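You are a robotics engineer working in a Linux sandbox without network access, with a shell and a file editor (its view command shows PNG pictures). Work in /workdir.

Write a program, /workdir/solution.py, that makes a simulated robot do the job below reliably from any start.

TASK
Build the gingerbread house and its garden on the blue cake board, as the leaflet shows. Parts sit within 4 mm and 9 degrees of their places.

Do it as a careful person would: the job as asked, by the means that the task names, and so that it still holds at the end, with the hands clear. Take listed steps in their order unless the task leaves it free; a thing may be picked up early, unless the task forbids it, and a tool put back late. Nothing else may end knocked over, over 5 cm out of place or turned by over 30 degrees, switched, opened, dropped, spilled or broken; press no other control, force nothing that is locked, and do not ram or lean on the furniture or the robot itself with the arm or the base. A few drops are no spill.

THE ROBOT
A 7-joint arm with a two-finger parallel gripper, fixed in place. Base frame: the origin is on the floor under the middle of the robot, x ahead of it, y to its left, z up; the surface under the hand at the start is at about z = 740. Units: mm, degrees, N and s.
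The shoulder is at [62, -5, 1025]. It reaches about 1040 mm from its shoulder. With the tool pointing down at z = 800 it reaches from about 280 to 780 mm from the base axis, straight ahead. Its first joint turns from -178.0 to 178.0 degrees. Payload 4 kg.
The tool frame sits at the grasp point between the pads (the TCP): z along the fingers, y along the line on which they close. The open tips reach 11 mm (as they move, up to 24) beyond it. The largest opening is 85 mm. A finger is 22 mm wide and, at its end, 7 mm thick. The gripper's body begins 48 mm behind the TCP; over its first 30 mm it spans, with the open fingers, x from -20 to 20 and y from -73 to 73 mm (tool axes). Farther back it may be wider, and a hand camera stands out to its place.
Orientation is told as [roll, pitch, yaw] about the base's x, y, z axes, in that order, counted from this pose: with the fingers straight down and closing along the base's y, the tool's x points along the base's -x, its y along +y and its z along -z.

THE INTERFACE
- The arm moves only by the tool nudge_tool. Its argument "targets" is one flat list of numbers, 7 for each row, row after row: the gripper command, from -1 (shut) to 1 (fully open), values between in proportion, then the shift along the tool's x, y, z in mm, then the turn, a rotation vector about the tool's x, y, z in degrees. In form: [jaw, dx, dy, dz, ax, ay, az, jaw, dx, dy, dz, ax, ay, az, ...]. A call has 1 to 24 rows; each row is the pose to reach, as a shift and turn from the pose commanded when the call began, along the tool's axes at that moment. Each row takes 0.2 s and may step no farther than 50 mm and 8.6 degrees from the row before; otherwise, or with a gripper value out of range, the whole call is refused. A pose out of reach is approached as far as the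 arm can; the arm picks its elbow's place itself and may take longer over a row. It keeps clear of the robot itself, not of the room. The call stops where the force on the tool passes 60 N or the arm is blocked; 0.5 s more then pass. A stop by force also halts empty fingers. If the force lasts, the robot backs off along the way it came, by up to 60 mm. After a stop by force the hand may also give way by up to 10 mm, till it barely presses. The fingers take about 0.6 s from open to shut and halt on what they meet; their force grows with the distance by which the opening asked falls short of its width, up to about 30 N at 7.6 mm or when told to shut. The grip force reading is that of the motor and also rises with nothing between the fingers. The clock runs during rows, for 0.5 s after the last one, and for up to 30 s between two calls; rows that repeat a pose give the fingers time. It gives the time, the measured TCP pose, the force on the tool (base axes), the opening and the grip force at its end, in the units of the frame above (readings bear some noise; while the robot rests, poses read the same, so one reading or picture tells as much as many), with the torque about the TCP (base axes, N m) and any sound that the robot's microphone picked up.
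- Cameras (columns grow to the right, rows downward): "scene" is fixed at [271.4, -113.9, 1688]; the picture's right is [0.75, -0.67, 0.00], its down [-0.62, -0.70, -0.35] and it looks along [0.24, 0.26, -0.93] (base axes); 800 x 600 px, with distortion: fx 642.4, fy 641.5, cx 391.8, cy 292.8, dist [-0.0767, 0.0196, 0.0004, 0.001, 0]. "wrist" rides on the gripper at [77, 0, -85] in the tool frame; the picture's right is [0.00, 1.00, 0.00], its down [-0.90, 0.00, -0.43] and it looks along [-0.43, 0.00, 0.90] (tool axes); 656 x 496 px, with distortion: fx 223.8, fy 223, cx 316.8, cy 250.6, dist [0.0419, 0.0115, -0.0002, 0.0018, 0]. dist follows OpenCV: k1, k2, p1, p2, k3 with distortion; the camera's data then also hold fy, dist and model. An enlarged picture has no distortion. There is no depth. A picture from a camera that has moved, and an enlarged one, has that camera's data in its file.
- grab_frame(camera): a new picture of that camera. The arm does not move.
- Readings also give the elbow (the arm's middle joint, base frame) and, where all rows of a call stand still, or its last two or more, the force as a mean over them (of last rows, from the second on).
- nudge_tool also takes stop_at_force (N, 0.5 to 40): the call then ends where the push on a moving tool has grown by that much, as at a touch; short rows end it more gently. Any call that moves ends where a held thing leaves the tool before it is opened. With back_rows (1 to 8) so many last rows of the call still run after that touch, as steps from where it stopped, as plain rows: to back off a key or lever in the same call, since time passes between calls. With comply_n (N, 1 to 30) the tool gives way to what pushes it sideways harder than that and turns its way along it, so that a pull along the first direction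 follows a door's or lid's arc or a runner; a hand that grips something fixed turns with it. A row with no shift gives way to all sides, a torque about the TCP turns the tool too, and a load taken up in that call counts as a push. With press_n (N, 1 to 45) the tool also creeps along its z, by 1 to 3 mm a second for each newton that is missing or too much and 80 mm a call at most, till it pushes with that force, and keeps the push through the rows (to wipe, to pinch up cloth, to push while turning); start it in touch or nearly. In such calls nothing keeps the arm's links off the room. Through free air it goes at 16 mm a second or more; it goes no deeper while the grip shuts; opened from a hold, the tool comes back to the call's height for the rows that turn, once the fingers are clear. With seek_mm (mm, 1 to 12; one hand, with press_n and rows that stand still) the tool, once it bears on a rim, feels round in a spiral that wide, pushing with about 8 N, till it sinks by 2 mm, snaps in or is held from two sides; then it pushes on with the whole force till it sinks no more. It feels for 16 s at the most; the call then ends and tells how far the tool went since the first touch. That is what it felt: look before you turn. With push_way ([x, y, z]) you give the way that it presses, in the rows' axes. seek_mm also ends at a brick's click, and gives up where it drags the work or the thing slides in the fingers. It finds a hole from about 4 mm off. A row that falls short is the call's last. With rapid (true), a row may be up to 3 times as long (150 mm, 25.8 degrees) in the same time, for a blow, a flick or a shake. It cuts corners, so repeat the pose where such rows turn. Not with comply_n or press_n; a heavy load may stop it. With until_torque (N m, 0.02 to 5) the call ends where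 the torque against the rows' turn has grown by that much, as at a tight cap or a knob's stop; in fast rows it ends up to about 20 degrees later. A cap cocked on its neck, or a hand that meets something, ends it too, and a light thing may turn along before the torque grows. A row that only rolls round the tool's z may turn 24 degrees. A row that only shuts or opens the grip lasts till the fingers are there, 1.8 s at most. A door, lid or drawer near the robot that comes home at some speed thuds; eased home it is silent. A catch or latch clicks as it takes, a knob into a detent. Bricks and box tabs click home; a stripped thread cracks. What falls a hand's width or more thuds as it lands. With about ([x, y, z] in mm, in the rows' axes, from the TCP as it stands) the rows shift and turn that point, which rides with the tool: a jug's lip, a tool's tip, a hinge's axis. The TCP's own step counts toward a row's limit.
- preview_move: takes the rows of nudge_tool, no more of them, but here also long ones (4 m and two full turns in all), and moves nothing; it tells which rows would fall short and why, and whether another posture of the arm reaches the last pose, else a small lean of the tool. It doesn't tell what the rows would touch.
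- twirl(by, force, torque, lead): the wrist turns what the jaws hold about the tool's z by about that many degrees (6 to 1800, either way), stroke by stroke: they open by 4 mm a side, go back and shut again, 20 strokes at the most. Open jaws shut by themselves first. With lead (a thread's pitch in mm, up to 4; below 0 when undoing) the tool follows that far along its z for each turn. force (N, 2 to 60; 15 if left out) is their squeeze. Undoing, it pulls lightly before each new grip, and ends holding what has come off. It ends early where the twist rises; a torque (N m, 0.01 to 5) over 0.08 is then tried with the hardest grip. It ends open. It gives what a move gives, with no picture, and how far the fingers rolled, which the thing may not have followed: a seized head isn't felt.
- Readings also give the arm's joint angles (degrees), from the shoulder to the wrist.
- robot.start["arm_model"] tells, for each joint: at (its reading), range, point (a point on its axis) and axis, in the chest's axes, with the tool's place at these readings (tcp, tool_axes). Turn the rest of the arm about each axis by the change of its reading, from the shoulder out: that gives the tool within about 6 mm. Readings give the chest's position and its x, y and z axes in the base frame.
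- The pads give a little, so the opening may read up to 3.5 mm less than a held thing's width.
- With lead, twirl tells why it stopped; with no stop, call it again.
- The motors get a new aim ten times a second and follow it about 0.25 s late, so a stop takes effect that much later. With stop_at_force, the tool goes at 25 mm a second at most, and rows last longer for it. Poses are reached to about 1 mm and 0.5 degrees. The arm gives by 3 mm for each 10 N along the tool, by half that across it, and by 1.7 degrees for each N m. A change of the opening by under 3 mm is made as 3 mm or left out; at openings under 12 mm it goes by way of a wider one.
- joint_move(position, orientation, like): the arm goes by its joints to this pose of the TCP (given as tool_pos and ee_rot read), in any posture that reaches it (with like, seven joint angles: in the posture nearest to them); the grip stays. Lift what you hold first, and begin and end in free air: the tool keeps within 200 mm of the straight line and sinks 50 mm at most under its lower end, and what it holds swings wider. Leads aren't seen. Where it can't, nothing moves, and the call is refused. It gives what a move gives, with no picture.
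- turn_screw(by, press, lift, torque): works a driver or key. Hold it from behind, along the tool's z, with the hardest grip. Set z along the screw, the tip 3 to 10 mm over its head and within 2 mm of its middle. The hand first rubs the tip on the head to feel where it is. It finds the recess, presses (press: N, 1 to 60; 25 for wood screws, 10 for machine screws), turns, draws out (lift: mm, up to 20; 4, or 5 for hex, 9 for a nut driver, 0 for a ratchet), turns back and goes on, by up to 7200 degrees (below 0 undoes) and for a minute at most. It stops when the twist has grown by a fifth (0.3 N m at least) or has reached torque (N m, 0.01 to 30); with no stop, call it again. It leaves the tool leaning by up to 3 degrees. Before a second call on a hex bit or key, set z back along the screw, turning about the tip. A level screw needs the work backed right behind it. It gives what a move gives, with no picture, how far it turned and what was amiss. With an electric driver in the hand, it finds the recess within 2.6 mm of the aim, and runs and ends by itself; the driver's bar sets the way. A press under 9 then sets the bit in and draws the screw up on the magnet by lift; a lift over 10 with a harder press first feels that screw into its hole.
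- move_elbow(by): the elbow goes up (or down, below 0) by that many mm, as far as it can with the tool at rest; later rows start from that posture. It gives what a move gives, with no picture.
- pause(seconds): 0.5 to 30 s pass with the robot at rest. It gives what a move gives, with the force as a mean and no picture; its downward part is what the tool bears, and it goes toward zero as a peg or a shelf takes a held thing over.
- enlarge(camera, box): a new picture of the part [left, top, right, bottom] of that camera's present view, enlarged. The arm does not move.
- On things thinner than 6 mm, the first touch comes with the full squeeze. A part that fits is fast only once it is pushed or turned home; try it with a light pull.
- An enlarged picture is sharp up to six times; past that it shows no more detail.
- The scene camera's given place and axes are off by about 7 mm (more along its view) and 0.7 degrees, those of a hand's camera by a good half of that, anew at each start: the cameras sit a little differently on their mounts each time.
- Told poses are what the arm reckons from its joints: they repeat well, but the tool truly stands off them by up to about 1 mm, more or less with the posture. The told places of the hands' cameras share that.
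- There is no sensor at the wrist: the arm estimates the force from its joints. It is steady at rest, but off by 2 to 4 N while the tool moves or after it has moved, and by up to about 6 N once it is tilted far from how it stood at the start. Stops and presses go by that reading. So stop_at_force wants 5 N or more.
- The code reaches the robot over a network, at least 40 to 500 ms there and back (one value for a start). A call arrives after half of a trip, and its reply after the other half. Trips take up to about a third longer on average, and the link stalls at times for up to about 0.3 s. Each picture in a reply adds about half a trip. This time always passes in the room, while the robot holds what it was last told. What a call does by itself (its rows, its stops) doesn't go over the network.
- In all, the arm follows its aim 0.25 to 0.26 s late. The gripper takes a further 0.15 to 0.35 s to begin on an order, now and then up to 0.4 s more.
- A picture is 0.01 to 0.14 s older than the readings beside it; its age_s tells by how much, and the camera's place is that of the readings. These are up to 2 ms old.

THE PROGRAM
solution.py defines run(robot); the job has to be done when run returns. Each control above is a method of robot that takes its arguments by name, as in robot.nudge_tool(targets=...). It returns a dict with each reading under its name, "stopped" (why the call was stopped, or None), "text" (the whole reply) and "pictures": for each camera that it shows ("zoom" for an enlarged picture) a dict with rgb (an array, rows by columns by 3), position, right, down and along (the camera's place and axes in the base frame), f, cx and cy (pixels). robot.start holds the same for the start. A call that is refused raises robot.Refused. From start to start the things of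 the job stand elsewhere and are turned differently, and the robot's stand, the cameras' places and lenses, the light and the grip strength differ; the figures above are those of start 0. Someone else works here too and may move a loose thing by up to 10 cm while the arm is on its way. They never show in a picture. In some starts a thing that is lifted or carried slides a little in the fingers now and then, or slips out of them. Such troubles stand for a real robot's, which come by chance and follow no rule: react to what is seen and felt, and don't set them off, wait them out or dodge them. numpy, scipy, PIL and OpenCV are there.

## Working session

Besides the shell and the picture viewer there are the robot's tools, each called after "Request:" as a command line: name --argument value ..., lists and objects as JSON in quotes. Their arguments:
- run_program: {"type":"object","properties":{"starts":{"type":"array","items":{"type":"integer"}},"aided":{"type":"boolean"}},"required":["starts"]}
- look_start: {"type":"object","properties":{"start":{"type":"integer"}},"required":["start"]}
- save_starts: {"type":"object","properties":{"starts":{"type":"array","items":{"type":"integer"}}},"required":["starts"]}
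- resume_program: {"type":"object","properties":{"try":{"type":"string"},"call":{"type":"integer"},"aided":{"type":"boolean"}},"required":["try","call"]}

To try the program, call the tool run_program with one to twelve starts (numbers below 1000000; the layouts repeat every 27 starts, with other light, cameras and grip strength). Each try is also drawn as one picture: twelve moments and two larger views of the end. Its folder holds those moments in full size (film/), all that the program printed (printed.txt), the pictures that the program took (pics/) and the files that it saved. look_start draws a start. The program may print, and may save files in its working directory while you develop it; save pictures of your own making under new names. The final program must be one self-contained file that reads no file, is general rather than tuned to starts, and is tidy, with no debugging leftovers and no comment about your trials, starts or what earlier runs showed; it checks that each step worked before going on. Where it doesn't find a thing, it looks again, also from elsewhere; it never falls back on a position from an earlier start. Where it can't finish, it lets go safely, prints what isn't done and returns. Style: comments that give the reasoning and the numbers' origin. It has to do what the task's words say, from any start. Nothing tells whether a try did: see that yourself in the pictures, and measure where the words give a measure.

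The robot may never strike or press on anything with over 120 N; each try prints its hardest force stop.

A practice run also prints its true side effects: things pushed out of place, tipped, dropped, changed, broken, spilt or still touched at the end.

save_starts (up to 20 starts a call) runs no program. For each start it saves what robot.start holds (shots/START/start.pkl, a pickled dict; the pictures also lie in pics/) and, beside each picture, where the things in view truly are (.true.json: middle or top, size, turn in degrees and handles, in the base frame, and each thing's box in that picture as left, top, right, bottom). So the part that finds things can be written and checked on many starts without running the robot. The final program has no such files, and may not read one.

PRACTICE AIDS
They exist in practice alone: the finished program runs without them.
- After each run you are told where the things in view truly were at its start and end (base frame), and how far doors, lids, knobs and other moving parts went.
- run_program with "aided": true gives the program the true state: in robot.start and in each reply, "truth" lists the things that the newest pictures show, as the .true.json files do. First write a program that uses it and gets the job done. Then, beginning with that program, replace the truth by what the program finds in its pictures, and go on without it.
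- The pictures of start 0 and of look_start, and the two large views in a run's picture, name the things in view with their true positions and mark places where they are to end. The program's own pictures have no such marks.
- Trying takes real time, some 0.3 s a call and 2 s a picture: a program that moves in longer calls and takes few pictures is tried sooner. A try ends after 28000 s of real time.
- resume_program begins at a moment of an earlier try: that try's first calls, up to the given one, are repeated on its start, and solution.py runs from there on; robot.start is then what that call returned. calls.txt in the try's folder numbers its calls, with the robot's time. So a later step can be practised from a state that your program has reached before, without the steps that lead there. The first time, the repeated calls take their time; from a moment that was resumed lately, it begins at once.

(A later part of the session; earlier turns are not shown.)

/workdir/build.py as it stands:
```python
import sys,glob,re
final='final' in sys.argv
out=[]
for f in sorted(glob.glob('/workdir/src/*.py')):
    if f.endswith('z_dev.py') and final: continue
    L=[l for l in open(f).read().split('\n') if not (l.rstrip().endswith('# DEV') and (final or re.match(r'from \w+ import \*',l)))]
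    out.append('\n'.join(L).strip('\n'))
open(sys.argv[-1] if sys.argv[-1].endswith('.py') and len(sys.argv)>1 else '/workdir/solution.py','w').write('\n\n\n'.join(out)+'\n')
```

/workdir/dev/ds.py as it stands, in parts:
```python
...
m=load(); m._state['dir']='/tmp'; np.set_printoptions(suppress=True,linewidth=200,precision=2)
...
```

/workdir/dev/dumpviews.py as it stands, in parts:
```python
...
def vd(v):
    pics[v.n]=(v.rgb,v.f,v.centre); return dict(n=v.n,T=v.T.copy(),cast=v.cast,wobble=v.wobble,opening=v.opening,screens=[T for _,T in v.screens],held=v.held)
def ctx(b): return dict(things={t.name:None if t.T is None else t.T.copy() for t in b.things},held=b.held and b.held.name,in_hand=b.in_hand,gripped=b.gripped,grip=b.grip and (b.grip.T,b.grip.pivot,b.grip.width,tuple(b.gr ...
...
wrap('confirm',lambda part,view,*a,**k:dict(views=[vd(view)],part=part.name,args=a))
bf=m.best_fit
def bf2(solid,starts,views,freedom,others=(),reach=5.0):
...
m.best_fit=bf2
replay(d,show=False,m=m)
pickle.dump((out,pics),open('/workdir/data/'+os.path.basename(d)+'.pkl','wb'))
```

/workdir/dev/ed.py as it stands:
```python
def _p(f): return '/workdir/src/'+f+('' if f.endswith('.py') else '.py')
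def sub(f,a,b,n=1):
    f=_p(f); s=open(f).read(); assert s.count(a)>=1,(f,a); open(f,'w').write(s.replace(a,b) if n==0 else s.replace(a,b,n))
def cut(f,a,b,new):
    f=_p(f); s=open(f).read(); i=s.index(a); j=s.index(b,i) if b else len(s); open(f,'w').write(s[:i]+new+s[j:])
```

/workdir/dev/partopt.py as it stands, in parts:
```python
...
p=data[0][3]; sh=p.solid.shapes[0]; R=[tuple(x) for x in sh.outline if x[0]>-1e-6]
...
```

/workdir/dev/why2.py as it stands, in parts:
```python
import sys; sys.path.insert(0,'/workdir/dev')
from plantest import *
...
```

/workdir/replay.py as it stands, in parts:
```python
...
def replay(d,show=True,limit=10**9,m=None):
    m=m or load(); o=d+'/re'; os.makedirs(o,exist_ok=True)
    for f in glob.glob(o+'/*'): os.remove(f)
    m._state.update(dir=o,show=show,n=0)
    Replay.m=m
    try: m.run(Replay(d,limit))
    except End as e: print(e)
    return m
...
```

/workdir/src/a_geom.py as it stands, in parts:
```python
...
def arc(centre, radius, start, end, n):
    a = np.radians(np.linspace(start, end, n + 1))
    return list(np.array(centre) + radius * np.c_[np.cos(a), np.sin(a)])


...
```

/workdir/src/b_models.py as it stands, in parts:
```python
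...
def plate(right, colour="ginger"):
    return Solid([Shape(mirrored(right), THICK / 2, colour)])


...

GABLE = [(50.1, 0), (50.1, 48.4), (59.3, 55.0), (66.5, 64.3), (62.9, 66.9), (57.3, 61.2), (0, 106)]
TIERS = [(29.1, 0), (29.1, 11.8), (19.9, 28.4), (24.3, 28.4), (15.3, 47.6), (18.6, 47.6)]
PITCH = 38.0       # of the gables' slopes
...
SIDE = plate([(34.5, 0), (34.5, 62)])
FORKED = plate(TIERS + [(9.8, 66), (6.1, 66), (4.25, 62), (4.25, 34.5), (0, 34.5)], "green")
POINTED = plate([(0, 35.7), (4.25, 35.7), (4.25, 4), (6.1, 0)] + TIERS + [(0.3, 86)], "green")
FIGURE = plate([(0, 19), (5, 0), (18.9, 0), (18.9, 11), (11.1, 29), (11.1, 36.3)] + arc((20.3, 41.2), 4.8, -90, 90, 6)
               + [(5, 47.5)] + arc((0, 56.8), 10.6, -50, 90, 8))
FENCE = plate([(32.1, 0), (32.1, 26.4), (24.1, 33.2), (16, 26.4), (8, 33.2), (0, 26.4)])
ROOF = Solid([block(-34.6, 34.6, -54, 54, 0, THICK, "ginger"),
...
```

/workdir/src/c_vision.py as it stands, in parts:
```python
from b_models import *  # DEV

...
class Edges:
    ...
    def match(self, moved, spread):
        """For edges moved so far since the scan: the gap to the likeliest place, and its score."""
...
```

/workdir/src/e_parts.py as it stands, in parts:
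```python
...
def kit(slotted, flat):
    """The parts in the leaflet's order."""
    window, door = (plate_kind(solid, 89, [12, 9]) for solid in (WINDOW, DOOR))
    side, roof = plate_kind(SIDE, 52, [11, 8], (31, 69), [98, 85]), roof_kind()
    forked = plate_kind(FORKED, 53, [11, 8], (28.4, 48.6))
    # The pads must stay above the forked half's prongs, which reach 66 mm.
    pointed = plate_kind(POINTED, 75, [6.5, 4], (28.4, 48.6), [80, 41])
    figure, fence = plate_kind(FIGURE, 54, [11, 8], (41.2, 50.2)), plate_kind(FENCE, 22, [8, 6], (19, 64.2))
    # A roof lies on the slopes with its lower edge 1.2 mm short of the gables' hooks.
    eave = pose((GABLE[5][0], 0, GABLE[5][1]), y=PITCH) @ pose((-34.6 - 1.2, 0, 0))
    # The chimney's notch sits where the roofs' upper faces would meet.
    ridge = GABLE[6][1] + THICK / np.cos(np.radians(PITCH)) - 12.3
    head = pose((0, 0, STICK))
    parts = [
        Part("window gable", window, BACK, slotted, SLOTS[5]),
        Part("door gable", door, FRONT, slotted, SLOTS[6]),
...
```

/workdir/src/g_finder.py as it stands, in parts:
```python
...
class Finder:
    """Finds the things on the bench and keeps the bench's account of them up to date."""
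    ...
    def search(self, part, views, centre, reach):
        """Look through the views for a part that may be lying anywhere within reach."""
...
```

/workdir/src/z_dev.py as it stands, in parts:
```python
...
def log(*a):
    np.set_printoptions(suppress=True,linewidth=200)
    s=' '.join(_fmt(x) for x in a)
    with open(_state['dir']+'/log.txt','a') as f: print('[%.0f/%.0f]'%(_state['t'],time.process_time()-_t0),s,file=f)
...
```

```bash
cd /workdir && python - <<'E'
s=open('dev/dumpviews.py').read()
i=s.index('bf=m.best_fit'); j=s.index('replay(d,show')
s=s[:i]+'''ms=m.Finder.measure
def ms2(s,p,views,others):
    r=ms(s,p,views,others); out.append(dict(kind='study',**ctx(s.bench),views=[vd(v) for v in views],part=p.name,found=r.T,q=r.quality)); return r
m.Finder.measure=ms2
'''+s[j:]
open('dev/dumpviews.py','w').write(s)
E
(python dev/dumpviews.py runs/025_start30 & python dev/dumpviews.py runs/025_start32; wait) 2>&1 | tail -5; cd dev; (for n in window forked pointed; do python partopt.py $n; done > /tmp/a.txt 2>&1 & for n in side fence figure; do python partopt.py $n; done > /tmp/b.txt 2>&1; wait); tail -n 8 /tmp/a.txt /tmp/b.txt
```

```text
All parts are in their places.
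right roof: the fingers didn't close on it
All parts are in their places.
==> /tmp/a.txt <==
24
0.549 0.555 0.556 0.556 window [(50.03, 0.0), (49.92, 48.45), (59.12, 55.1), (66.5, 64.44), (62.75, 66.47), (57.52, 60.84), (0.0, 105.9)]
11
0.642 0.669 0.673 0.675 forked [(29.05, 0.0), (29.22, 11.13), (19.73, 28.45), (24.34, 27.84), (14.67, 47.6), (18.8, 47.19), (9.91, 65.89), (6.13, 65.88), (4.1, 62.69), (4.09, 33.65), (0.0, 33.71)]
4
0.655 0.693 0.695 0.697 pointed [(0.0, 35.7), (4.19, 35.7), (4.15, 4.0), (6.17, 0.0), (29.03, 0.0), (29.08, 11.6), (19.42, 28.43), (24.36, 27.98), (14.62, 47.67), (18.83, 47.41), (0.29, 85.59)]

==> /tmp/b.txt <==
8
0.639 0.640 0.641 0.644 side [(34.23, 0.0), (34.75, 61.68)]
8
0.787 0.790 0.792 0.794 fence [(31.54, 0.0), (31.95, 26.67), (23.96, 33.29), (16.03, 26.43), (8.04, 33.34), (0.0, 26.42)]
4
0.544 0.571 0.587 0.614 figure [(0.0, 19.35), (5.61, 0.0), (18.89, 0.0), (18.64, 10.88), (11.17, 29.0), (10.73, 35.96), (20.28, 35.98), (22.76, 36.98), (24.27, 38.92), (24.72, 41.57), (23.73, 42.98), (22.87, 44.27), (20.09, 45.07), (5.05, 47.3), (6.89, 48.56), (9.25, 50.93), (10.64, 53.92), (11.47, 57.34), (10.73, 60.74), (9.1, 63.84), (6.62, 66.2), (3.43, 67.81), (0.0, 68.17)]
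```

```bash
cd /workdir && awk -F'[][/]' '$2>=137 && $2<=210' runs/025_start30/log.txt | cut -c1-190; awk -F'[][/]' '$2>=573 && $2<=622' runs/025_start30/log.txt | grep -v pinch| cut -c1-190
```

```text
[137/119]    arm [197.8, 750.1, 849.2] [0.1, 29.9, -44.1] o6.9 g2.7 F[2.2, -1.8, 1.8] q[61, 69, -29, 38, 0, 63, 66]   [-0.01 -0.01  0.06  0.03 -0.06 -0.13]
[137/119] pinch 7.00 0.85 6.90 2.70
[141/119]    arm [306.2, 506.5, 881.3] [-0.1, 30.0, -45.6] o6.9 g2.6 F[0.0, -0.5, -0.6] q[29, 47, -35, 84, -6, 50, 86]   [ 0.07 -0.83 -0.15  0.12  0.13  0.14]
[143/119]    arm [306.2, 506.7, 881.8] [-0.1, 30.0, -45.5] o6.9 g2.7 F[2.0, -1.5, -0.1] q[37, 44, -19, 85, -21, 52, 97]   [ 0.42 -0.52 -0.48  0.16  0.12  0.04]
[143/119] hold q1.00/1.00 s0.77 n75 [-0.28 -0.43 -0.17 -0.01  0.15  0.14] true-est [2.  0.1 0.8] tilt 0/0 yaw -46.0/134
[143/119] board q0.92/0.88 s0.68 n1042 at [294.  501.9 753.7] ypr [-45.7  -0.    0. ]
[146/119]    arm [307.7, 507.3, 868.2] [-0.1, 30.0, -45.6] o6.9 g2.8 F[2.5, -1.2, -0.8] q[37, 45, -20, 85, -21, 50, 97]   [-0.18  0.12  0.18  0.16  0.15  0.02]
[146/120] hold q1.00/1.00 s0.75 n75 [-0.38 -0.42 -0.2   0.    0.12  0.13] true-est [2.1 0.  0. ] tilt 0/0 yaw -46.0/134
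[146/120] board q0.93/0.85 s0.68 n1046 at [293.7 502.  753.7] ypr [-45.8  -0.    0. ]
[146/120] off by 0.33 0.21
[149/120]    arm [307.3, 507.0, 855.4] [0.0, 30.1, -45.5] o7.1 g3.0 F[2.2, -1.5, 2.2] q[36, 46, -20, 86, -21, 49, 98]   [ 0.52 -0.15 -1.59  0.13  0.22 -0.08]
[149/120] seated 1.98 0.27
[151/120]    arm [307.2, 507.1, 854.1] [-0.1, 30.1, -45.6] o17.6 g0.0 F[1.5, -1.1, -1.2] q[36, 46, -20, 86, -21, 49, 98]   [-0.11 -0.12  0.48  0.17  0.2   0.01]
[153/120]    arm [323.1, 490.8, 893.0] [0.0, 30.1, -45.6] o17.6 g0.1 F[2.4, -1.4, -1.0] q[34, 43, -20, 84, -20, 54, 98]   [-0.43 -0.1   0.31  0.05  0.19  0.01]
[153/120] MOVED gingerbread door gable [301.0, 513.0, 810.0] -46.00 4 pic 20
[158/120]    arm [374.6, 510.2, 881.2] [-0.1, -20.2, -79.9] o17.6 g0.1 F[2.5, -1.0, -1.6] q[67, 62, 10, 37, 3, 97, 39]   [ 0.11 -0.44  0.77  0.07 -0.2  -0.09]
[158/121] board q0.91/0.79 s0.67 n1197 at [293.5 501.9 753.7] ypr [-45.7  -0.    0. ]
[158/121] board q0.88/0.77 s0.58 n367 at [293.9 502.9 753.9] ypr [-45.8  -0.    0. ]
[158/122] study door gable q1.00/0.99 s0.85 n278 at [299.3 514.4 758. ] ypr [134.2  -4.2   0.3] true-est [ 1.6  0.  -0.9] tilt 4/4 yaw -46.0/134
[158/122] left 3.96 4.20 TRUE [-1.6 -0.3  3. ] tilt 4
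[162/122]    arm [376.1, 473.7, 903.4] [-0.2, -20.1, -79.8] o17.6 g0.0 F[1.8, -1.1, -1.3] q[66, 55, 10, 48, 4, 92, 40]   [ 0.18 -0.14 -0.03  0.13 -0.1  -0.19]
[168/122]    arm [353.5, 450.2, 904.0] [0.0, -19.9, -0.1] o17.6 g0.1 F[1.0, -0.4, -1.9] q[65, 34, -3, 92, 27, 50, 96]   [ 0.11  0.31 -0.27  0.03  0.1   0.09]
[168/123] board q0.77/0.53 s0.54 n532 at [293.7 502.8 754. ] ypr [-45.8  -0.    0. ]
[168/123] board q0.94/0.90 s0.56 n227 at [293.8 502.9 754. ] ypr [-45.7  -0.   -0. ]
[168/124] study door gable q0.87/0.78 s0.72 n259 at [299.5 514.7 757.7] ypr [134.3  -4.1  -0. ] true-est [ 1.5  0.1 -0.6] tilt 4/4 yaw -46.0/134
[168/124] plan door gable 0.03 board w 7.00 tilts 4.13 0.00
[174/124]    arm [307.3, 507.6, 902.9] [-0.3, 4.1, -45.8] o17.6 g0.1 F[0.3, -1.7, -1.0] q[59, 41, -6, 74, 0, 64, 72]   [-0.09  0.69  0.44  0.32 -0.03  0.08]
[174/124] confirm door gable q0.99/0.98 s0.74 n108 at [300.  514.9 757.6] ypr [134.4  -4.1  -0. ]
[174/124] take true-est [ 1.8  0.6 -0.6] tilt 4/4 yaw -46.0/134
[178/124]    arm [305.1, 509.4, 858.5] [-0.3, 4.1, -45.7] o17.6 g0.0 F[0.5, -0.4, -1.0] q[59, 44, -6, 77, 0, 58, 71]   [-0.16 -0.16 -0.09  0.32 -0.04  0.07]
[179/124]    arm [305.1, 509.4, 858.6] [-0.3, 4.1, -45.8] o12.7 g0.0 F[0.5, -0.2, -1.0] q[59, 44, -6, 77, 0, 58, 71]   [-0.12 -0.13 -0.17  0.29 -0.03  0.16]
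[180/124]    arm [305.1, 509.4, 858.6] [-0.3, 4.1, -45.8] o7.6 g0.0 F[0.4, -0.4, -1.1] q[59, 44, -6, 77, 0, 58, 71]   [-0.1  -0.1  -0.14  0.27 -0.03  0.15]
[180/124] pinch 7.00 0.10 7.60 0.00
[182/124]    arm [305.1, 509.4, 858.6] [-0.3, 4.1, -45.8] o12.5 g0.1 F[0.3, -0.4, -1.1] q[59, 44, -6, 77, 0, 58, 71]   [-0.08 -0.08 -0.11  0.25 -0.03  0.14]
[183/124]    arm [305.1, 509.4, 858.6] [-0.3, 4.1, -45.8] o7.1 g0.1 F[0.4, -0.3, -1.1] q[59, 44, -6, 77, 0, 58, 71]   [-0.06 -0.07 -0.09  0.23 -0.03  0.13]
[183/124] pinch 7.00 0.40 7.10 0.10
[184/124]    arm [305.1, 509.4, 858.6] [-0.3, 4.1, -45.8] o13.2 g0.0 F[0.5, -0.2, -1.0] q[59, 44, -6, 77, 0, 58, 71]   [-0.05 -0.05 -0.07  0.22 -0.03  0.12]
[186/124]    arm [305.1, 509.4, 858.6] [-0.3, 4.1, -45.7] o7.1 g0.4 F[0.4, -0.4, -1.1] q[59, 44, -6, 77, 0, 58, 71]   [-0.04 -0.04 -0.06  0.21 -0.02  0.01]
[186/124] pinch 7.00 0.55 7.10 0.40
[187/124]    arm [305.1, 509.4, 858.6] [-0.3, 4.1, -45.8] o12.7 g0.1 F[0.5, -0.2, -1.0] q[59, 44, -6, 77, 0, 58, 71]   [-0.03 -0.03 -0.05  0.19 -0.02  0.11]
[189/124]    arm [305.1, 509.4, 858.6] [-0.3, 4.1, -45.8] o7.1 g2.3 F[0.5, -0.3, -1.2] q[59, 44, -6, 77, 0, 58, 71]   [-0.03 -0.03 -0.04  0.17 -0.02  0.1 ]
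[189/124] pinch 7.00 0.70 7.10 2.30
[190/124]    arm [305.1, 509.4, 858.6] [-0.3, 4.1, -45.8] o12.7 g0.0 F[0.4, -0.1, -1.1] q[59, 44, -6, 77, 0, 58, 71]   [-0.02 -0.02 -0.03  0.16 -0.02  0.1 ]
[192/124]    arm [305.1, 509.4, 858.6] [-0.3, 4.1, -45.8] o6.9 g2.7 F[0.4, -0.4, -1.1] q[59, 44, -6, 77, 0, 58, 71]   [-0.02 -0.02 -0.02  0.15 -0.02  0.09]
[192/124] pinch 7.00 0.85 6.90 2.70
[194/124]    arm [303.2, 510.9, 882.8] [0.0, 0.1, -46.2] o6.9 g3.1 F[-0.4, -0.8, -0.3] q[63, 43, -3, 74, 2, 63, 68]   [-0.11  0.22  0.44 -0.31  0.14  0.28]
[194/124] hold q1.00/1.00 s0.70 n67 [ 0.38 -0.48  0.2  -0.33  0.02 -0.13] true-est [ 0.8 -0.1  0.6] tilt 0/0 yaw -46.0/134
[194/125] board q0.89/0.65 s0.68 n1319 at [293.5 502.1 753.7] ypr [-45.8  -0.    0. ]
[197/125]    arm [302.9, 510.9, 870.0] [0.0, 0.1, -46.2] o6.9 g2.5 F[1.6, -2.7, -0.1] q[63, 44, -3, 75, 2, 62, 68]   [ 0.12 -0.67  0.25 -0.33  0.12  0.25]
[197/125] hold q1.00/1.00 s0.67 n59 [ 0.22 -0.47  0.22 -0.35  0.03 -0.14] true-est [ 1.   0.1 -0.5] tilt 0/0 yaw -46.0/134
[197/125] board q0.92/0.72 s0.68 n1203 at [293.7 502.1 753.9] ypr [-45.8  -0.    0. ]
[197/125] off by 0.45 0.44
[201/125]    arm [303.8, 512.1, 856.8] [0.0, 0.1, -46.1] o6.9 g2.4 F[1.6, -0.6, 4.0] q[63, 45, -3, 76, 2, 60, 68]   [ 0.31  0.64 -1.24 -0.35  0.13  0.13]
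[201/125] seated 1.84 0.39
[202/125]    arm [303.5, 511.9, 855.3] [-0.4, -0.2, -46.1] o18.1 g0.0 F[1.9, -2.6, 0.7] q[63, 45, -3, 75, 2, 60, 68]   [ 0.31  0.16  0.78  0.08 -0.18  0.12]
[204/125]    arm [303.8, 511.8, 900.5] [-0.4, -0.2, -46.2] o18.1 g0.0 F[1.6, -2.0, -2.1] q[63, 42, -3, 72, 2, 66, 68]   [-0.05  0.02  0.42  0.07 -0.17  0.21]
[208/125]    arm [379.5, 487.2, 872.3] [0.0, -0.1, -80.1] o18.1 g0.1 F[-0.6, -1.3, -1.5] q[60, 46, 6, 71, -4, 64, 46]   [-0.21 -0.24  0.64  0.   -0.1   0.1 ]
[208/126] board q0.91/0.67 s0.65 n1248 at [293.5 502.5 753.8] ypr [-45.8  -0.   -0. ]
[208/126] board q0.76/0.68 s0.45 n785 at [293.8 502.3 753.8] ypr [-45.8  -0.    0. ]
[208/127] study door gable q0.91/0.79 s0.72 n238 at [298.6 515.2 757.4] ypr [133.7  -4.2   0.3] true-est [ 1.4 -0.6  0.7] tilt 4/4 yaw -46.0/134
[208/127] left 3.84 4.25 TRUE [-2.3  0.4  4. ] tilt 4
[573/160]    arm [394.3, 489.8, 941.6] [-0.1, 0.0, -100.3] o32.8 g0.1 F[2.3, -1.1, -2.7] q[48, 45, -17, 61, 12, 76, 17]   [-0.2   0.44  0.5   0.1   0.    0.3 ]
[573/160] board q0.95/0.84 s0.67 n359 at [293.6 502.5 754. ] ypr [-45.8   0.    0. ]
[573/160] board q0.90/0.42 s0.40 n127 at [294.  502.4 754. ] ypr [-45.8  -0.    0. ]
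[573/161] study chimney q1.00/1.00 s0.79 n137 at [331.6 539.6 857.7] ypr [-45.2   0.3   0.6] true-est [-1.5 -0.7 -0.9] tilt 0/1 yaw 135.0/-45
[573/161] left 1.38 0.84 TRUE [-0.7  0.3  0.2] tilt 0
[573/161] plan forked tree half 0.17 board w 7.00 tilts 0.25 0.00
[579/161]    arm [98.6, 657.9, 860.5] [0.1, 0.0, -44.8] o17.6 g0.1 F[2.0, -1.0, -2.5] q[78, 60, -26, 47, 23, 77, 38]   [ 0.04 -0.39  0.43  0.15 -0.02  0.02]
[579/161] confirm forked tree half q1.00/0.99 s0.71 n59 at [ 99.4 657.8 749.9] ypr [135.5  -0.   -0.1]
[579/161] take true-est [1.8 0.1 0.1] tilt 0/0 yaw -44.0/135
[582/161]    arm [99.6, 657.7, 815.2] [0.1, 0.0, -44.4] o17.6 g0.2 F[1.7, -1.5, -1.7] q[78, 63, -26, 50, 24, 72, 38]   [-0.21  0.15  0.76 -0.04 -0.03 -0.1 ]
[584/161]    arm [99.6, 657.8, 815.6] [0.1, 0.0, -44.4] o12.7 g0.1 F[1.8, -1.6, -1.7] q[78, 62, -26, 50, 24, 72, 38]   [-0.1   0.19  0.21 -0.03 -0.03 -0.1 ]
[585/161]    arm [99.6, 657.8, 815.6] [0.1, 0.0, -44.4] o7.6 g0.1 F[1.7, -1.5, -1.7] q[78, 62, -26, 50, 24, 72, 38]   [-0.08  0.15  0.16 -0.03 -0.02 -0.09]
[586/161]    arm [99.6, 657.8, 815.6] [0.1, 0.0, -44.4] o12.5 g0.1 F[1.6, -1.4, -1.8] q[78, 62, -26, 50, 24, 72, 38]   [-0.06  0.12  0.13 -0.03 -0.02 -0.08]
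[588/161]    arm [99.6, 657.8, 815.6] [0.1, 0.0, -44.4] o7.1 g0.1 F[1.7, -1.5, -1.7] q[78, 62, -26, 50, 24, 72, 38]   [-0.05  0.1   0.11 -0.03 -0.02 -0.08]
[589/161]    arm [99.6, 657.8, 815.6] [0.1, 0.0, -44.4] o13.2 g0.0 F[1.6, -1.6, -1.6] q[78, 62, -26, 50, 24, 72, 38]   [-0.04  0.08  0.08 -0.02 -0.02 -0.07]
[590/161]    arm [99.6, 657.8, 815.6] [0.1, 0.0, -44.4] o6.9 g0.8 F[1.8, -1.4, -1.6] q[78, 62, -26, 50, 24, 72, 38]   [-0.03  0.06  0.07 -0.02 -0.02 -0.07]
[592/161]    arm [99.6, 657.8, 815.6] [0.1, 0.0, -44.4] o12.7 g0.0 F[1.8, -1.5, -1.6] q[78, 62, -26, 50, 24, 72, 38]   [-0.03  0.05  0.05 -0.02 -0.02 -0.06]
[593/161]    arm [99.6, 657.8, 815.6] [0.1, 0.0, -44.4] o6.9 g2.1 F[1.7, -1.3, -1.6] q[78, 62, -26, 50, 24, 72, 38]   [-0.02  0.04  0.04 -0.02 -0.02 -0.06]
[595/161]    arm [99.6, 657.8, 815.6] [0.1, 0.0, -44.4] o12.7 g0.0 F[1.7, -1.4, -1.6] q[78, 62, -26, 50, 24, 72, 38]   [-0.02  0.03  0.03 -0.02 -0.01 -0.05]
[596/161]    arm [99.6, 657.8, 815.6] [0.1, 0.0, -44.4] o6.9 g2.0 F[1.9, -1.4, -1.6] q[78, 62, -26, 50, 24, 72, 38]   [-0.01  0.03  0.03 -0.02 -0.01 -0.05]
[597/161]    arm [99.6, 657.8, 815.6] [0.1, 0.0, -44.4] o12.7 g0.1 F[1.8, -1.4, -1.8] q[78, 62, -26, 50, 24, 72, 38]   [-0.01  0.02  0.02 -0.02 -0.01 -0.05]
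[599/161]    arm [99.6, 657.8, 815.6] [0.1, 0.0, -44.4] o6.9 g2.7 F[1.7, -1.4, -1.7] q[78, 62, -26, 50, 24, 72, 38]   [-0.01  0.02  0.02 -0.01 -0.01 -0.04]
[602/161]    arm [209.2, 542.7, 847.2] [0.3, -0.1, -45.8] o6.9 g2.5 F[0.4, -0.3, -1.3] q[60, 48, -29, 77, 25, 61, 42]   [ 0.12 -0.77  0.49 -0.26 -0.07  0.14]
[602/161] hold q0.95/0.04 s0.66 n55 [ 0.01 -0.34 -0.36  0.25  0.01  0.02] true-est [1.8 0.3 0.3] tilt 0/0 yaw -46.0/134
[602/162] board q0.80/0.40 s0.50 n478 at [293.8 502.4 754. ] ypr [-45.7  -0.    0. ]
[605/162]    arm [209.4, 543.2, 834.3] [0.3, -0.1, -45.8] o6.9 g2.1 F[1.9, -1.0, -1.4] q[60, 49, -28, 77, 25, 60, 42]   [ 0.13 -0.28  0.39 -0.05 -0.09  0.08]
[605/162] hold q0.97/0.59 s0.56 n36 [ 0.   -0.36 -0.39  0.13  0.02  0.06] true-est [1.9 0.3 0.4] tilt 0/0 yaw -46.0/134
[605/162] board q0.76/0.31 s0.53 n429 at [293.9 502.4 754. ] ypr [-45.8  -0.    0. ]
[605/162] off by 0.44 0.21
[609/162]    arm [210.0, 543.1, 821.2] [0.2, -0.2, -45.8] o6.9 g2.6 F[2.1, -3.3, 1.1] q[60, 50, -28, 78, 26, 58, 41]   [-0.33 -0.07 -1.24 -0.07 -0.18  0.09]
[609/162] seated 1.60 0.21
[610/162]    arm [209.5, 543.3, 819.8] [0.0, 0.1, -45.7] o18.1 g0.1 F[1.5, -1.9, -2.2] q[60, 51, -28, 78, 26, 58, 42]   [ 0.22 -0.28  0.68  0.14  0.14 -0.01]
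[612/162]    arm [209.7, 543.5, 865.2] [0.1, 0.1, -45.7] o18.1 g0.0 F[0.5, -1.0, -1.9] q[59, 47, -30, 75, 24, 64, 43]   [ 0.16  0.16  0.14  0.03  0.13 -0.01]
[612/162] MOVED forked tree half [208.0, 544.0, 790.0] -46.00 7 pic 70
[616/162]    arm [209.2, 541.5, 869.7] [-6.5, -10.7, -99.5] o18.1 g0.1 F[1.4, -2.7, -1.4] q[64, 53, -18, 59, 9, 81, 1]   [-0.17 -0.63  0.23  0.16  0.11  0.19]
[620/162]    arm [209.3, 540.1, 873.3] [0.1, -20.1, -139.9] o18.1 g0.2 F[0.4, -2.3, -1.3] q[65, 57, -11, 50, -2, 90, -32]   [-0.32 -0.54  0.52 -0.13 -0.1  -0.09]
[620/163] board q0.79/0.37 s0.49 n489 at [293.9 502.3 754. ] ypr [-45.8  -0.    0. ]
[620/163] board q0.77/0.55 s0.52 n278 at [293.6 502.  754. ] ypr [-45.9  -0.    0. ]
[620/164] study forked tree half q0.99/0.90 s0.71 n173 at [206.3 546.3 758. ] ypr [133.7  -7.2   0.2] true-est [ 1.1  0.5 -0.9] tilt 7/7 yaw -46.0/134
[620/164] left 3.73 7.18 TRUE [-0.7 -0.3  3. ] tilt 7
```

```bash
cd /workdir && python - <<'E'
import sys; sys.path.insert(0,'/workdir/dev')
from ed import *
sub('b_models','GABLE = [(50.1, 0), (50.1, 48.4), (59.3, 55.0), (66.5, 64.3), (62.9, 66.9), (57.3, 61.2), (0, 106)]','GABLE = [(50, 0), (50, 48.4), (59.2, 55.0), (66.5, 64.3), (62.8, 66.7), (57.3, 61.2), (0, 106)]')
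sub('b_models','TIERS = [(29.1, 0), (29.1, 11.8), (19.9, 28.4), (24.3, 28.4), (15.3, 47.6), (18.6, 47.6)]','TIERS = [(29, 0), (29, 11.5), (19.6, 28.2), (24.3, 28.2), (14.7, 47.4), (18.8, 47.4)]')
sub('b_models','(6.1, 66), (4.25, 62), (4.25, 34.5), (0, 34.5)]','(6.1, 66), (4.15, 62.4), (4.15, 34), (0, 34)]')
sub('b_models','(4.25, 35.7), (4.25, 4)','(4.15, 35.7), (4.15, 3.6)')
sub('b_models','FENCE = plate([(32.1, 0), (32.1, 26.4), (24.1, 33.2)','FENCE = plate([(32, 0), (32, 26.4), (24, 33.2)')
sub('b_models','(0, 19), (5, 0), (18.9, 0), (18.9, 11), (11.1, 29), (11.1, 36.3)] + arc((20.3, 41.2), 4.8, -90, 90, 6)','(0, 19), (5.4, 0), (18.9, 0), (18.9, 11), (11, 29), (11, 36)] + arc((20.3, 40.7), 4.7, -90, 90, 6)')
sub('b_models','arc((0, 56.8), 10.6, -50, 90, 8)','arc((0, 56.8), 11, -50, 90, 8)')
sub('e_parts','(28.4, 48.6)','(28.2, 48.6)',0)
sub('e_parts','(41.2, 50.2)','(40.7, 50)')
sub('e_parts','(19, 64.2)','(19, 64)')
E
python build.py; rm -rf bak/src_026; cp -r src bak/src_026; rm -rf runs/025_start{27,29,34,49} runs/00* runs/01*
```

```text
(no output)
```

Request:
run_program --starts '[29,27,49,34,51]' --aided true

```text
start 29: the program ran to its end; ended at 812 s after 382 calls; force stops 0; side effects: none; picture: runs/026_start29/film.png
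truly, at the start (base frame, mm): blue cake board middle [508.0, 214.0, 754.0], turned 10.0 degrees; gingerbread window gable middle [603.0, 438.0, 803.0], turned -90.0 degrees; gingerbread door gable middle [648.0, 438.0, 803.0], turned -90.0 degrees; gingerbread side piece middle [378.0, 438.0, 781.0], turned -90.0 degrees; gingerbread side piece middle [423.0, 438.0, 781.0], turned -90.0 degrees; gingerbread roof piece middle [478.0, -18.0, 762.0], turned 0.0 degrees; gingerbread roof piece middle [570.0, -18.0, 762.0], turned 0.0 degrees; gingerbread chimney middle [648.0, -18.0, 768.0], turned -90.0 degrees; forked tree half middle [513.0, 438.0, 783.0], turned -90.0 degrees; pointed tree half middle [558.0, 438.0, 793.0], turned -90.0 degrees; gingerbread figure middle [468.0, 438.0, 783.0], turned -90.0 degrees; red lollipop middle [647.0, -66.0, 784.0], turned -90.0 degrees; yellow lollipop middle [650.0, 27.0, 784.0], turned -90.0 degrees; gingerbread fence middle [373.0, -18.0, 766.0], turned -90.0 degrees; gingerbread fence middle [415.0, -18.0, 766.0], turned -90.0 degrees; flat holder middle [513.0, -18.0, 752.0], turned -90.0 degrees
truly, at the end (base frame, mm): blue cake board middle [508.0, 214.0, 754.0], turned 10.0 degrees; gingerbread window gable middle [493.0, 304.0, 807.0], turned -170.0 degrees; gingerbread door gable middle [506.0, 227.0, 807.0], turned -170.0 degrees; gingerbread side piece middle [455.0, 258.0, 785.0], turned -80.0 degrees; gingerbread side piece middle [542.0, 274.0, 785.0], turned -80.0 degrees; gingerbread roof piece middle [463.0, 259.0, 847.0], turned 10.0 degrees; gingerbread roof piece middle [536.0, 272.0, 847.0], turned 10.0 degrees; gingerbread chimney middle [499.0, 266.0, 875.0], turned 10.0 degrees; forked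 tree half middle [427.0, 167.0, 787.0], turned -170.0 degrees; pointed tree half middle [427.0, 167.0, 797.0], turned -80.0 degrees; gingerbread figure middle [594.0, 199.0, 787.0], turned -170.0 degrees; red lollipop middle [492.0, 153.0, 788.0], turned -50.0 degrees; yellow lollipop middle [542.0, 161.0, 788.0], turned -65.0 degrees; gingerbread fence middle [454.0, 105.0, 770.0], turned 10.0 degrees; gingerbread fence middle [596.0, 129.0, 770.0], turned 10.0 degrees
All parts are in their places.

start 27: the program ran to its end; ended at 874 s after 442 calls; force stops 0; side effects: fence broken; picture: runs/026_start27/film.png
truly, at the start (base frame, mm): blue cake board middle [528.0, 159.0, 754.0], turned -86.0 degrees; gingerbread window gable middle [572.0, 387.0, 803.0], turned -90.0 degrees; gingerbread door gable middle [617.0, 387.0, 803.0], turned -90.0 degrees; gingerbread side piece middle [347.0, 389.0, 781.0], turned -90.0 degrees; gingerbread side piece middle [392.0, 389.0, 781.0], turned -90.0 degrees; gingerbread roof piece middle [428.0, -68.0, 762.0], turned 0.0 degrees; gingerbread roof piece middle [520.0, -68.0, 762.0], turned 0.0 degrees; gingerbread chimney middle [655.0, -58.0, 751.0], turned 106.0 degrees; forked tree half middle [482.0, 388.0, 783.0], turned -90.0 degrees; pointed tree half middle [527.0, 388.0, 793.0], turned -90.0 degrees; gingerbread figure middle [437.0, 388.0, 783.0], turned -90.0 degrees; red lollipop middle [582.0, -94.0, 758.0], turned -14.0 degrees; yellow lollipop middle [599.0, -23.0, 784.0], turned -90.0 degrees; gingerbread fence middle [323.0, -68.0, 766.0], turned -90.0 degrees; gingerbread fence middle [365.0, -68.0, 766.0], turned -90.0 degrees; slotted holder middle [482.0, 388.0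, 749.0], turned -90.0 degrees
truly, at the end (base frame, mm): blue cake board middle [528.0, 159.0, 754.0], turned -86.0 degrees; gingerbread window gable middle [619.0, 166.0, 807.0], turned -86.0 degrees; gingerbread door gable middle [541.0, 159.0, 807.0], turned -86.0 degrees; gingerbread side piece middle [578.0, 207.0, 785.0], turned -175.0 degrees; gingerbread side piece middle [585.0, 119.0, 785.0], turned -176.0 degrees; gingerbread roof piece middle [577.0, 200.0, 847.0], turned -85.0 degrees; gingerbread roof piece middle [583.0, 125.0, 847.0], turned 95.0 degrees; gingerbread chimney middle [580.0, 163.0, 875.0], turned 95.0 degrees; forked tree half middle [489.0, 244.0, 787.0], turned -86.0 degrees; pointed tree half middle [489.0, 244.0, 797.0], turned -176.0 degrees; gingerbread figure middle [505.0, 74.0, 787.0], turned -86.0 degrees; red lollipop middle [468.0, 179.0, 788.0], turned -22.0 degrees; yellow lollipop middle [470.0, 133.0, 788.0], turned -71.0 degrees; gingerbread fence middle [-9903.0, -7948.0, -59984.0], turned 94.0 degrees; gingerbread fence middle [365.0, -68.0, 766.0], turned -90.0 degrees; slotted holder middle [482.0, 388.0, 749.0], turned -90.0 degrees
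left fence: the fingers didn't close on it
left fence: it isn't where it was
left fence: it isn't to be seen
left fence: it isn't to be seen
left fence: it isn't to be seen
left fence: it isn't to be seen
left fence: it isn't to be seen
left fence: it isn't to be seen
Stopped: too many setbacks. Not in place: left fence, right fence.

start 49: the program ran to its end; ended at 819 s after 340 calls; force stops 0; side effects: none; picture: runs/026_start49/film.png
truly, at the start (base frame, mm): blue cake board middle [528.0, 169.0, 754.0], turned 5.0 degrees; gingerbread window gable middle [594.0, 399.0, 803.0], turned -89.0 degrees; gingerbread door gable middle [639.0, 399.0, 803.0], turned -89.0 degrees; gingerbread side piece middle [369.0, 397.0, 781.0], turned -89.0 degrees; gingerbread side piece middle [414.0, 397.0, 781.0], turned -89.0 degrees; gingerbread roof piece middle [472.0, -59.0, 762.0], turned -3.0 degrees; gingerbread roof piece middle [564.0, -63.0, 762.0], turned -3.0 degrees; gingerbread chimney middle [642.0, -66.0, 768.0], turned -93.0 degrees; forked tree half middle [504.0, 398.0, 783.0], turned -89.0 degrees; pointed tree half middle [549.0, 398.0, 793.0], turned -89.0 degrees; gingerbread figure middle [459.0, 397.0, 783.0], turned -89.0 degrees; red lollipop middle [639.0, -114.0, 784.0], turned -92.0 degrees; yellow lollipop middle [613.0, 66.0, 765.0], turned 6.0 degrees; gingerbread fence middle [367.0, -54.0, 766.0], turned -93.0 degrees; gingerbread fence middle [409.0, -56.0, 766.0], turned -93.0 degrees; dolly peg middle [400.0, 501.0, 747.0], turned -85.0 degrees
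truly, at the end (base frame, mm): blue cake board middle [528.0, 169.0, 754.0], turned 5.0 degrees; gingerbread window gable middle [520.0, 260.0, 807.0], turned -175.0 degrees; gingerbread door gable middle [527.0, 182.0, 807.0], turned -175.0 degrees; gingerbread side piece middle [479.0, 218.0, 785.0], turned -85.0 degrees; gingerbread side piece middle [567.0, 225.0, 785.0], turned -85.0 degrees; gingerbread roof piece middle [486.0, 218.0, 847.0], turned 5.0 degrees; gingerbread roof piece middle [561.0, 225.0, 847.0], turned 5.0 degrees; gingerbread chimney middle [522.0, 221.0, 876.0], turned 5.0 degrees; forked tree half middle [443.0, 129.0, 787.0], turned -175.0 degrees; pointed tree half middle [444.0, 129.0, 797.0], turned -85.0 degrees; gingerbread figure middle [613.0, 146.0, 787.0], turned -175.0 degrees; red lollipop middle [509.0, 106.0, 788.0], turned -55.0 degrees; yellow lollipop middle [555.0, 112.0, 788.0], turned -136.0 degrees; gingerbread fence middle [465.0, 65.0, 770.0], turned 5.0 degrees; gingerbread fence middle [608.0, 78.0, 770.0], turned 5.0 degrees; slotted holder middle [504.0, 398.0, 749.0], turned -89.0 degrees
All parts are in their places.

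start 34: the program ran to its end; ended at 628 s after 340 calls; force stops 0; side effects: none; picture: runs/026_start34/film.png
truly, at the start (base frame, mm): blue cake board middle [263.0, 485.0, 754.0], turned -143.0 degrees; gingerbread window gable middle [187.0, 736.0, 803.0], turned -45.0 degrees; gingerbread door gable middle [219.0, 768.0, 803.0], turned -45.0 degrees; gingerbread side piece middle [28.0, 577.0, 781.0], turned -45.0 degrees; gingerbread side piece middle [60.0, 609.0, 781.0], turned -45.0 degrees; gingerbread roof piece middle [421.0, 325.0, 762.0], turned 45.0 degrees; gingerbread roof piece middle [486.0, 390.0, 762.0], turned 45.0 degrees; gingerbread chimney middle [542.0, 446.0, 768.0], turned -45.0 degrees; forked tree half middle [124.0, 672.0, 783.0], turned -45.0 degrees; pointed tree half middle [155.0, 704.0, 793.0], turned -45.0 degrees; gingerbread figure middle [92.0, 641.0, 783.0], turned -45.0 degrees; red lollipop middle [574.0, 411.0, 784.0], turned -45.0 degrees; yellow lollipop middle [511.0, 479.0, 784.0], turned -45.0 degrees; gingerbread fence middle [347.0, 251.0, 766.0], turned -45.0 degrees; gingerbread fence middle [377.0, 281.0, 766.0], turned -45.0 degrees; peg block middle [467.0, 142.0, 760.0], turned -45.0 degrees
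truly, at the end (base frame, mm): blue cake board middle [263.0, 485.0, 754.0], turned -143.0 degrees; gingerbread window gable middle [318.0, 412.0, 807.0], turned -143.0 degrees; gingerbread door gable middle [271.0, 475.0, 807.0], turned -144.0 degrees; gingerbread roof piece middle [324.0, 466.0, 847.0], turned 37.0 degrees; gingerbread roof piece middle [265.0, 421.0, 847.0], turned 37.0 degrees; gingerbread chimney middle [295.0, 443.0, 875.0], turned 37.0 degrees; forked tree half middle [315.0, 564.0, 787.0], turned -143.0 degrees; pointed tree half middle [315.0, 564.0, 797.0], turned -54.0 degrees; gingerbread figure middle [179.0, 460.0, 787.0], turned -143.0 degrees; red lollipop middle [247.0, 547.0, 788.0], turned -8.0 degrees; yellow lollipop middle [208.0, 518.0, 788.0], turned -52.0 degrees; gingerbread fence middle [262.0, 607.0, 770.0], turned 37.0 degrees; gingerbread fence middle [147.0, 522.0, 770.0], turned 36.0 degrees; slotted holder middle [124.0, 672.0, 749.0], turned -45.0 degrees; flat holder middle [446.0, 350.0, 752.0], turned -45.0 degrees; dolly peg middle [-36.0, 672.0, 747.0], turned -40.0 degrees
All parts are in their places.

start 51: the program ran to its end; ended at 705 s after 325 calls; force stops 0; side effects: none; picture: runs/026_start51/film.png
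truly, at the start (base frame, mm): blue cake board middle [253.0, 566.0, 754.0], turned -128.0 degrees; gingerbread window gable middle [138.0, 774.0, 803.0], turned -43.0 degrees; gingerbread door gable middle [168.0, 807.0, 803.0], turned -43.0 degrees; gingerbread side piece middle [-15.0, 609.0, 781.0], turned -43.0 degrees; gingerbread side piece middle [16.0, 642.0, 781.0], turned -43.0 degrees; gingerbread roof piece middle [386.0, 361.0, 762.0], turned 45.0 degrees; gingerbread roof piece middle [451.0, 426.0, 762.0], turned 45.0 degrees; gingerbread chimney middle [506.0, 481.0, 768.0], turned -45.0 degrees; forked tree half middle [77.0, 708.0, 783.0], turned -43.0 degrees; pointed tree half middle [107.0, 741.0, 793.0], turned -43.0 degrees; gingerbread figure middle [46.0, 675.0, 783.0], turned -43.0 degrees; red lollipop middle [465.0, 555.0, 748.0], turned -58.0 degrees; yellow lollipop middle [436.0, 524.0, 752.0], turned -147.0 degrees; gingerbread fence middle [312.0, 286.0, 766.0], turned -45.0 degrees; gingerbread fence middle [341.0, 316.0, 766.0], turned -45.0 degrees; folded t-shirt middle [577.0, 290.0, 771.0], turned -44.0 degrees
truly, at the end (base frame, mm): blue cake board middle [253.0, 566.0, 754.0], turned -128.0 degrees; gingerbread window gable middle [324.0, 509.0, 807.0], turned -128.0 degrees; gingerbread door gable middle [263.0, 558.0, 807.0], turned -128.0 degrees; gingerbread side piece middle [321.0, 568.0, 785.0], turned -38.0 degrees; gingerbread side piece middle [266.0, 499.0, 785.0], turned -38.0 degrees; gingerbread roof piece middle [317.0, 563.0, 847.0], turned 52.0 degrees; gingerbread roof piece middle [270.0, 504.0, 847.0], turned 51.0 degrees; gingerbread chimney middle [293.0, 533.0, 876.0], turned -129.0 degrees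; forked tree half middle [282.0, 654.0, 787.0], turned -129.0 degrees; pointed tree half middle [282.0, 654.0, 797.0], turned -39.0 degrees; gingerbread figure middle [46.0, 675.0, 783.0], turned -43.0 degrees; red lollipop middle [465.0, 555.0, 748.0], turned -58.0 degrees; yellow lollipop middle [435.0, 523.0, 752.0], turned -147.0 degrees; gingerbread fence middle [312.0, 286.0, 766.0], turned -45.0 degrees; gingerbread fence middle [341.0, 316.0, 766.0], turned -45.0 degrees
red lollipop: no grip can take it there
red lollipop: no grip can take it there
red lollipop: no grip can take it there
red lollipop: no grip can take it there
red lollipop: no grip can take it there
red lollipop: no grip can take it there
red lollipop: no grip can take it there
red lollipop: no grip can take it there
Stopped: too many setbacks. Not in place: red lollipop, yellow lollipop, figure, left fence, right fence.
```

```bash
cd /workdir && cat > dev/sum.py <<'E'
"""one line a try, with what was out of the ordinary"""
import sys,re,json,numpy as np
for d in sys.argv[1:]:
    L=[l.rstrip() for l in open(d+'/log.txt') if '   arm' not in l or 'stopp' in l]; out=[]; part=None; n=0
    for l in L:
        t=l[1:l.index('/')]; s=l[l.index(']')+2:]
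        if s.startswith('plan'):
            part=re.match(r'plan ([a-z ]+) ',s)[1]; n+=1; c=float(s[len(part)+6:].split()[0])
            if c>7 or 'holder' in s: out.append(t+' '+s)
        elif s.startswith('left ') and s[5].isdigit():
            a=s.split(); 
            if float(a[1])>2.6 or float(a[2])>(6.5 if 'lolli' in part else 2.5): out.append(t+' '+part+': '+s)
        elif s.startswith('hold '):
            m=re.search(r'true-est \[(.*?)\] tilt (\d+)/(\d+)',s); q=float(s[6:10])
            if m:
                e=np.array(m[1].split(),float)
                if np.abs(e).max()>2.4 or abs(int(m[2])-int(m[3]))>1+('lolli' in part) or q<0.6: out.append(t+' '+part+': '+s[:27]+' '+s[s.index('true-est'):][:45])
            elif q<0.6: out.append(t+' '+part+': '+s[:27])
        elif s.startswith(('SETBACK','slid','   arm')): out.append(t+' '+s[:150])
    print('==',d,'plans',n,'end',L[-1].split()[0]); print('\n'.join('   '+o for o in out[:int(__import__('os').environ.get('N',14))]))
E
python dev/sum.py runs/026_*; grep -n "plan left fence" runs/026_start27/log.txt; awk '/plan left fence/{f=1} f{print; if(++n>22) exit}' runs/026_start27/log.txt | cut -c1-170
```

```text
== runs/026_start27 plans 16 end [871/156]
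   270 left roof: hold q0.95/0.82 s0.75 n127  true-est [1.  0.5 0.8] tilt 37/39 yaw -86.0/-
   301 slid q0.95/0.81 s0.74 n111 [-1.41  0.8   1.22  0.48  0.6   0.12] true-est [1.4 0.1 1.8] tilt 38/39 yaw 94.0/94
   321 plan chimney 16.21 flat holder w 32 tilts 1.58 0.00
   422 forked tree half: left 3.61 7.33 TRUE [0.4 0.6 3. ] tilt 7
   498 plan red lollipop 10.61 board w 20.20 tilts 37.17 55.00
   631 left fence: left 4.54 5.79 TRUE [0.3 0.2 3.4] tilt 6
   666 SETBACK left fence the fingers didn't close on it
   704 SETBACK left fence it isn't where it was
   733 SETBACK left fence it isn't to be seen
   763 SETBACK left fence it isn't to be seen
   787 SETBACK left fence it isn't to be seen
   817 SETBACK left fence it isn't to be seen
   842 SETBACK left fence it isn't to be seen
   871 SETBACK left fence it isn't to be seen
== runs/026_start29 plans 17 end [812/95]
   171 door gable: left 4.36 4.27 TRUE [ 2.2 -0.2  4. ] tilt 4
   613 figure: left 5.08 10.52 TRUE [ 4.1 -0.3  2.1] tilt 11
   744 right fence: left 3.88 6.09 TRUE [ 1.3 -0.9  3.4] tilt 6
== runs/026_start34 plans 15 end [628/88]
   113 window gable: left 3.87 4.28 TRUE [-1.3 -0.4  4. ] tilt 4
== runs/026_start49 plans 15 end [818/108]
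   394 chimney: hold q1.00/1.00 s0.55 n33 [ true-est [ 2.2  0.4 -3.1] tilt 0/0 yaw 5.0/-1
   397 chimney: hold q1.00/1.00 s0.53 n34 [ true-est [ 2.   0.3 -3.3] tilt 1/0 yaw 5.0/-1
   409 chimney: left 2.36 4.08 TRUE [-1.4  0.3  1.2] tilt 4
   549 plan yellow lollipop 17.69 flat holder w 22.00 tilts 8.90 39.08
== runs/026_start51 plans 9 end [697/115]
   476 SETBACK red lollipop no grip can take it there
   507 SETBACK red lollipop no grip can take it there
   537 SETBACK red lollipop no grip can take it there
   566 SETBACK red lollipop no grip can take it there
   596 SETBACK red lollipop no grip can take it there
   626 SETBACK red lollipop no grip can take it there
   656 SETBACK red lollipop no grip can take it there
   686 SETBACK red lollipop no grip can take it there
507:[593/97] plan left fence 1.22 board w 7.00 tilts 15.00 15.00
541:[643/101] plan left fence 0.10 board w 7.00 tilts 6.40 0.00
[593/97] plan left fence 1.22 board w 7.00 tilts 15.00 15.00
[600/97]    arm [405.5, -49.1, 854.4] [0.6, -2.2, -165.7] o18.2 g0.0 F[-0.9, -0.2, -0.5] q[4, 23, 14, 119, -6, 40, 29]   [ 0.04 -0.08 -0.33 -0.04 -0.04  0.03]
[606/97]    arm [322.0, -84.1, 833.4] [-0.1, -15.0, 90.0] o18.2 g0.1 F[-1.3, 0.3, -0.4] q[-6, 25, 34, 131, -38, 45, -20]   [-0.3   0.02  0.29  0.09 -0.   -0.06]
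[607/97]    arm [322.1, -84.6, 833.2] [-0.2, -15.0, 90.0] o18.2 g0.0 F[-0.9, 0.1, -0.4] q[-13, 24, 25, 130, -34, 42, -25]   [ 0.3  -0.09  0.3   0.18 -0.   -0.06]
[607/97] confirm left fence q1.00/1.00 s0.76 n75 at [322.4 -67.9 750.8] ypr [90. -0.  0.]
[607/97] take true-est [-0.1 -0.5 -1.4] tilt 0/0 yaw -90.0/90
[610/97]    arm [322.9, -73.1, 790.2] [-0.1, -15.0, 90.0] o18.2 g0.1 F[-1.0, -0.8, 0.3] q[-16, 31, 20, 133, -43, 34, -17]   [ 0.53 -0.43 -0.08  0.13  0.01 -0.04]
[611/97]    arm [323.0, -73.0, 790.3] [-0.1, -15.0, 90.0] o12.9 g0.1 F[-1.0, -0.8, 0.3] q[-16, 31, 20, 133, -43, 34, -17]   [ 0.3  -0.45 -0.14  0.12  0.01 -0.04]
[612/97]    arm [322.5, -73.0, 790.2] [-0.1, -15.0, 90.0] o6.9 g3.3 F[-1.4, -0.4, 0.0] q[-16, 31, 20, 133, -43, 34, -17]   [ 0.27  0.14 -0.01  0.11  0.01 -0.04]
[612/97] pinch 7.00 0.10 6.90 3.30
[616/97]    arm [372.9, 77.6, 852.8] [-4.4, -12.5, -173.6] o6.9 g3.3 F[-1.0, -0.1, -0.8] q[11, 27, 3, 114, -8, 51, 3]   [-0.23  0.13  0.39 -0.09 -0.13 -0.33]
[620/97]    arm [423.5, 228.3, 821.5] [-0.3, -15.0, -85.8] o6.9 g3.0 F[0.7, -0.1, 0.1] q[32, 40, -13, 99, 24, 55, 35]   [-0.15 -0.41 -0.09  0.22 -0.01  0.23]
[620/97] hold q0.99/0.95 s0.64 n37 [-0.57  0.09 -0.11 -0.13 -0.04  0.05] true-est [-0.5  1.  -0.8] tilt 0/0 yaw 94.0/-86
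[620/97] board q0.86/0.41 s0.54 n338 at [527.5 159.4 754. ] ypr [-85.6  -0.   -0. ]
[623/97]    arm [423.9, 229.3, 808.2] [-0.3, -14.9, -85.8] o6.9 g2.2 F[0.5, 0.2, -0.9] q[32, 41, -12, 99, 25, 53, 34]   [ 0.44  0.14 -0.14  0.21  0.06  0.23]
[623/97] hold q0.93/0.46 s0.61 n33 [-0.36  0.08  0.03 -0.11 -0.02  0.04] true-est [-0.7  0.3 -0.5] tilt 0/0 yaw 94.0/-86
[623/97] board q0.81/0.38 s0.52 n289 at [527.7 159.3 754.1] ypr [-85.6  -0.    0. ]
[623/97] off by 0.83 0.35
[625/97]    arm [424.2, 227.9, 794.8] [-0.2, -15.0, -85.4] o7.3 g3.3 F[-0.2, 0.8, 3.5] q[33, 42, -12, 100, 26, 51, 34]   [-0.96  0.12 -0.91  0.04 -0.02 -0.14]
[625/97] seated 1.59 0.15
[626/97]    arm [424.2, 228.0, 793.5] [-0.2, -15.0, -85.4] o17.5 g0.1 F[0.4, 1.4, -0.3] q[33, 42, -12, 100, 26, 51, 34]   [-0.29  0.1   0.51  0.04 -0.02 -0.13]
[628/97]    arm [423.2, 240.4, 837.3] [-0.2, -15.0, -85.4] o18.2 g0.0 F[-0.4, -0.1, -0.8] q[33, 39, -13, 97, 24, 58, 36]   [ 0.47 -0.05 -0.12  0.04 -0.02 -0.12]
[628/97] MOVED gingerbread fence [425.0, 223.0, 774.0] 94.00 6 pic 93
```

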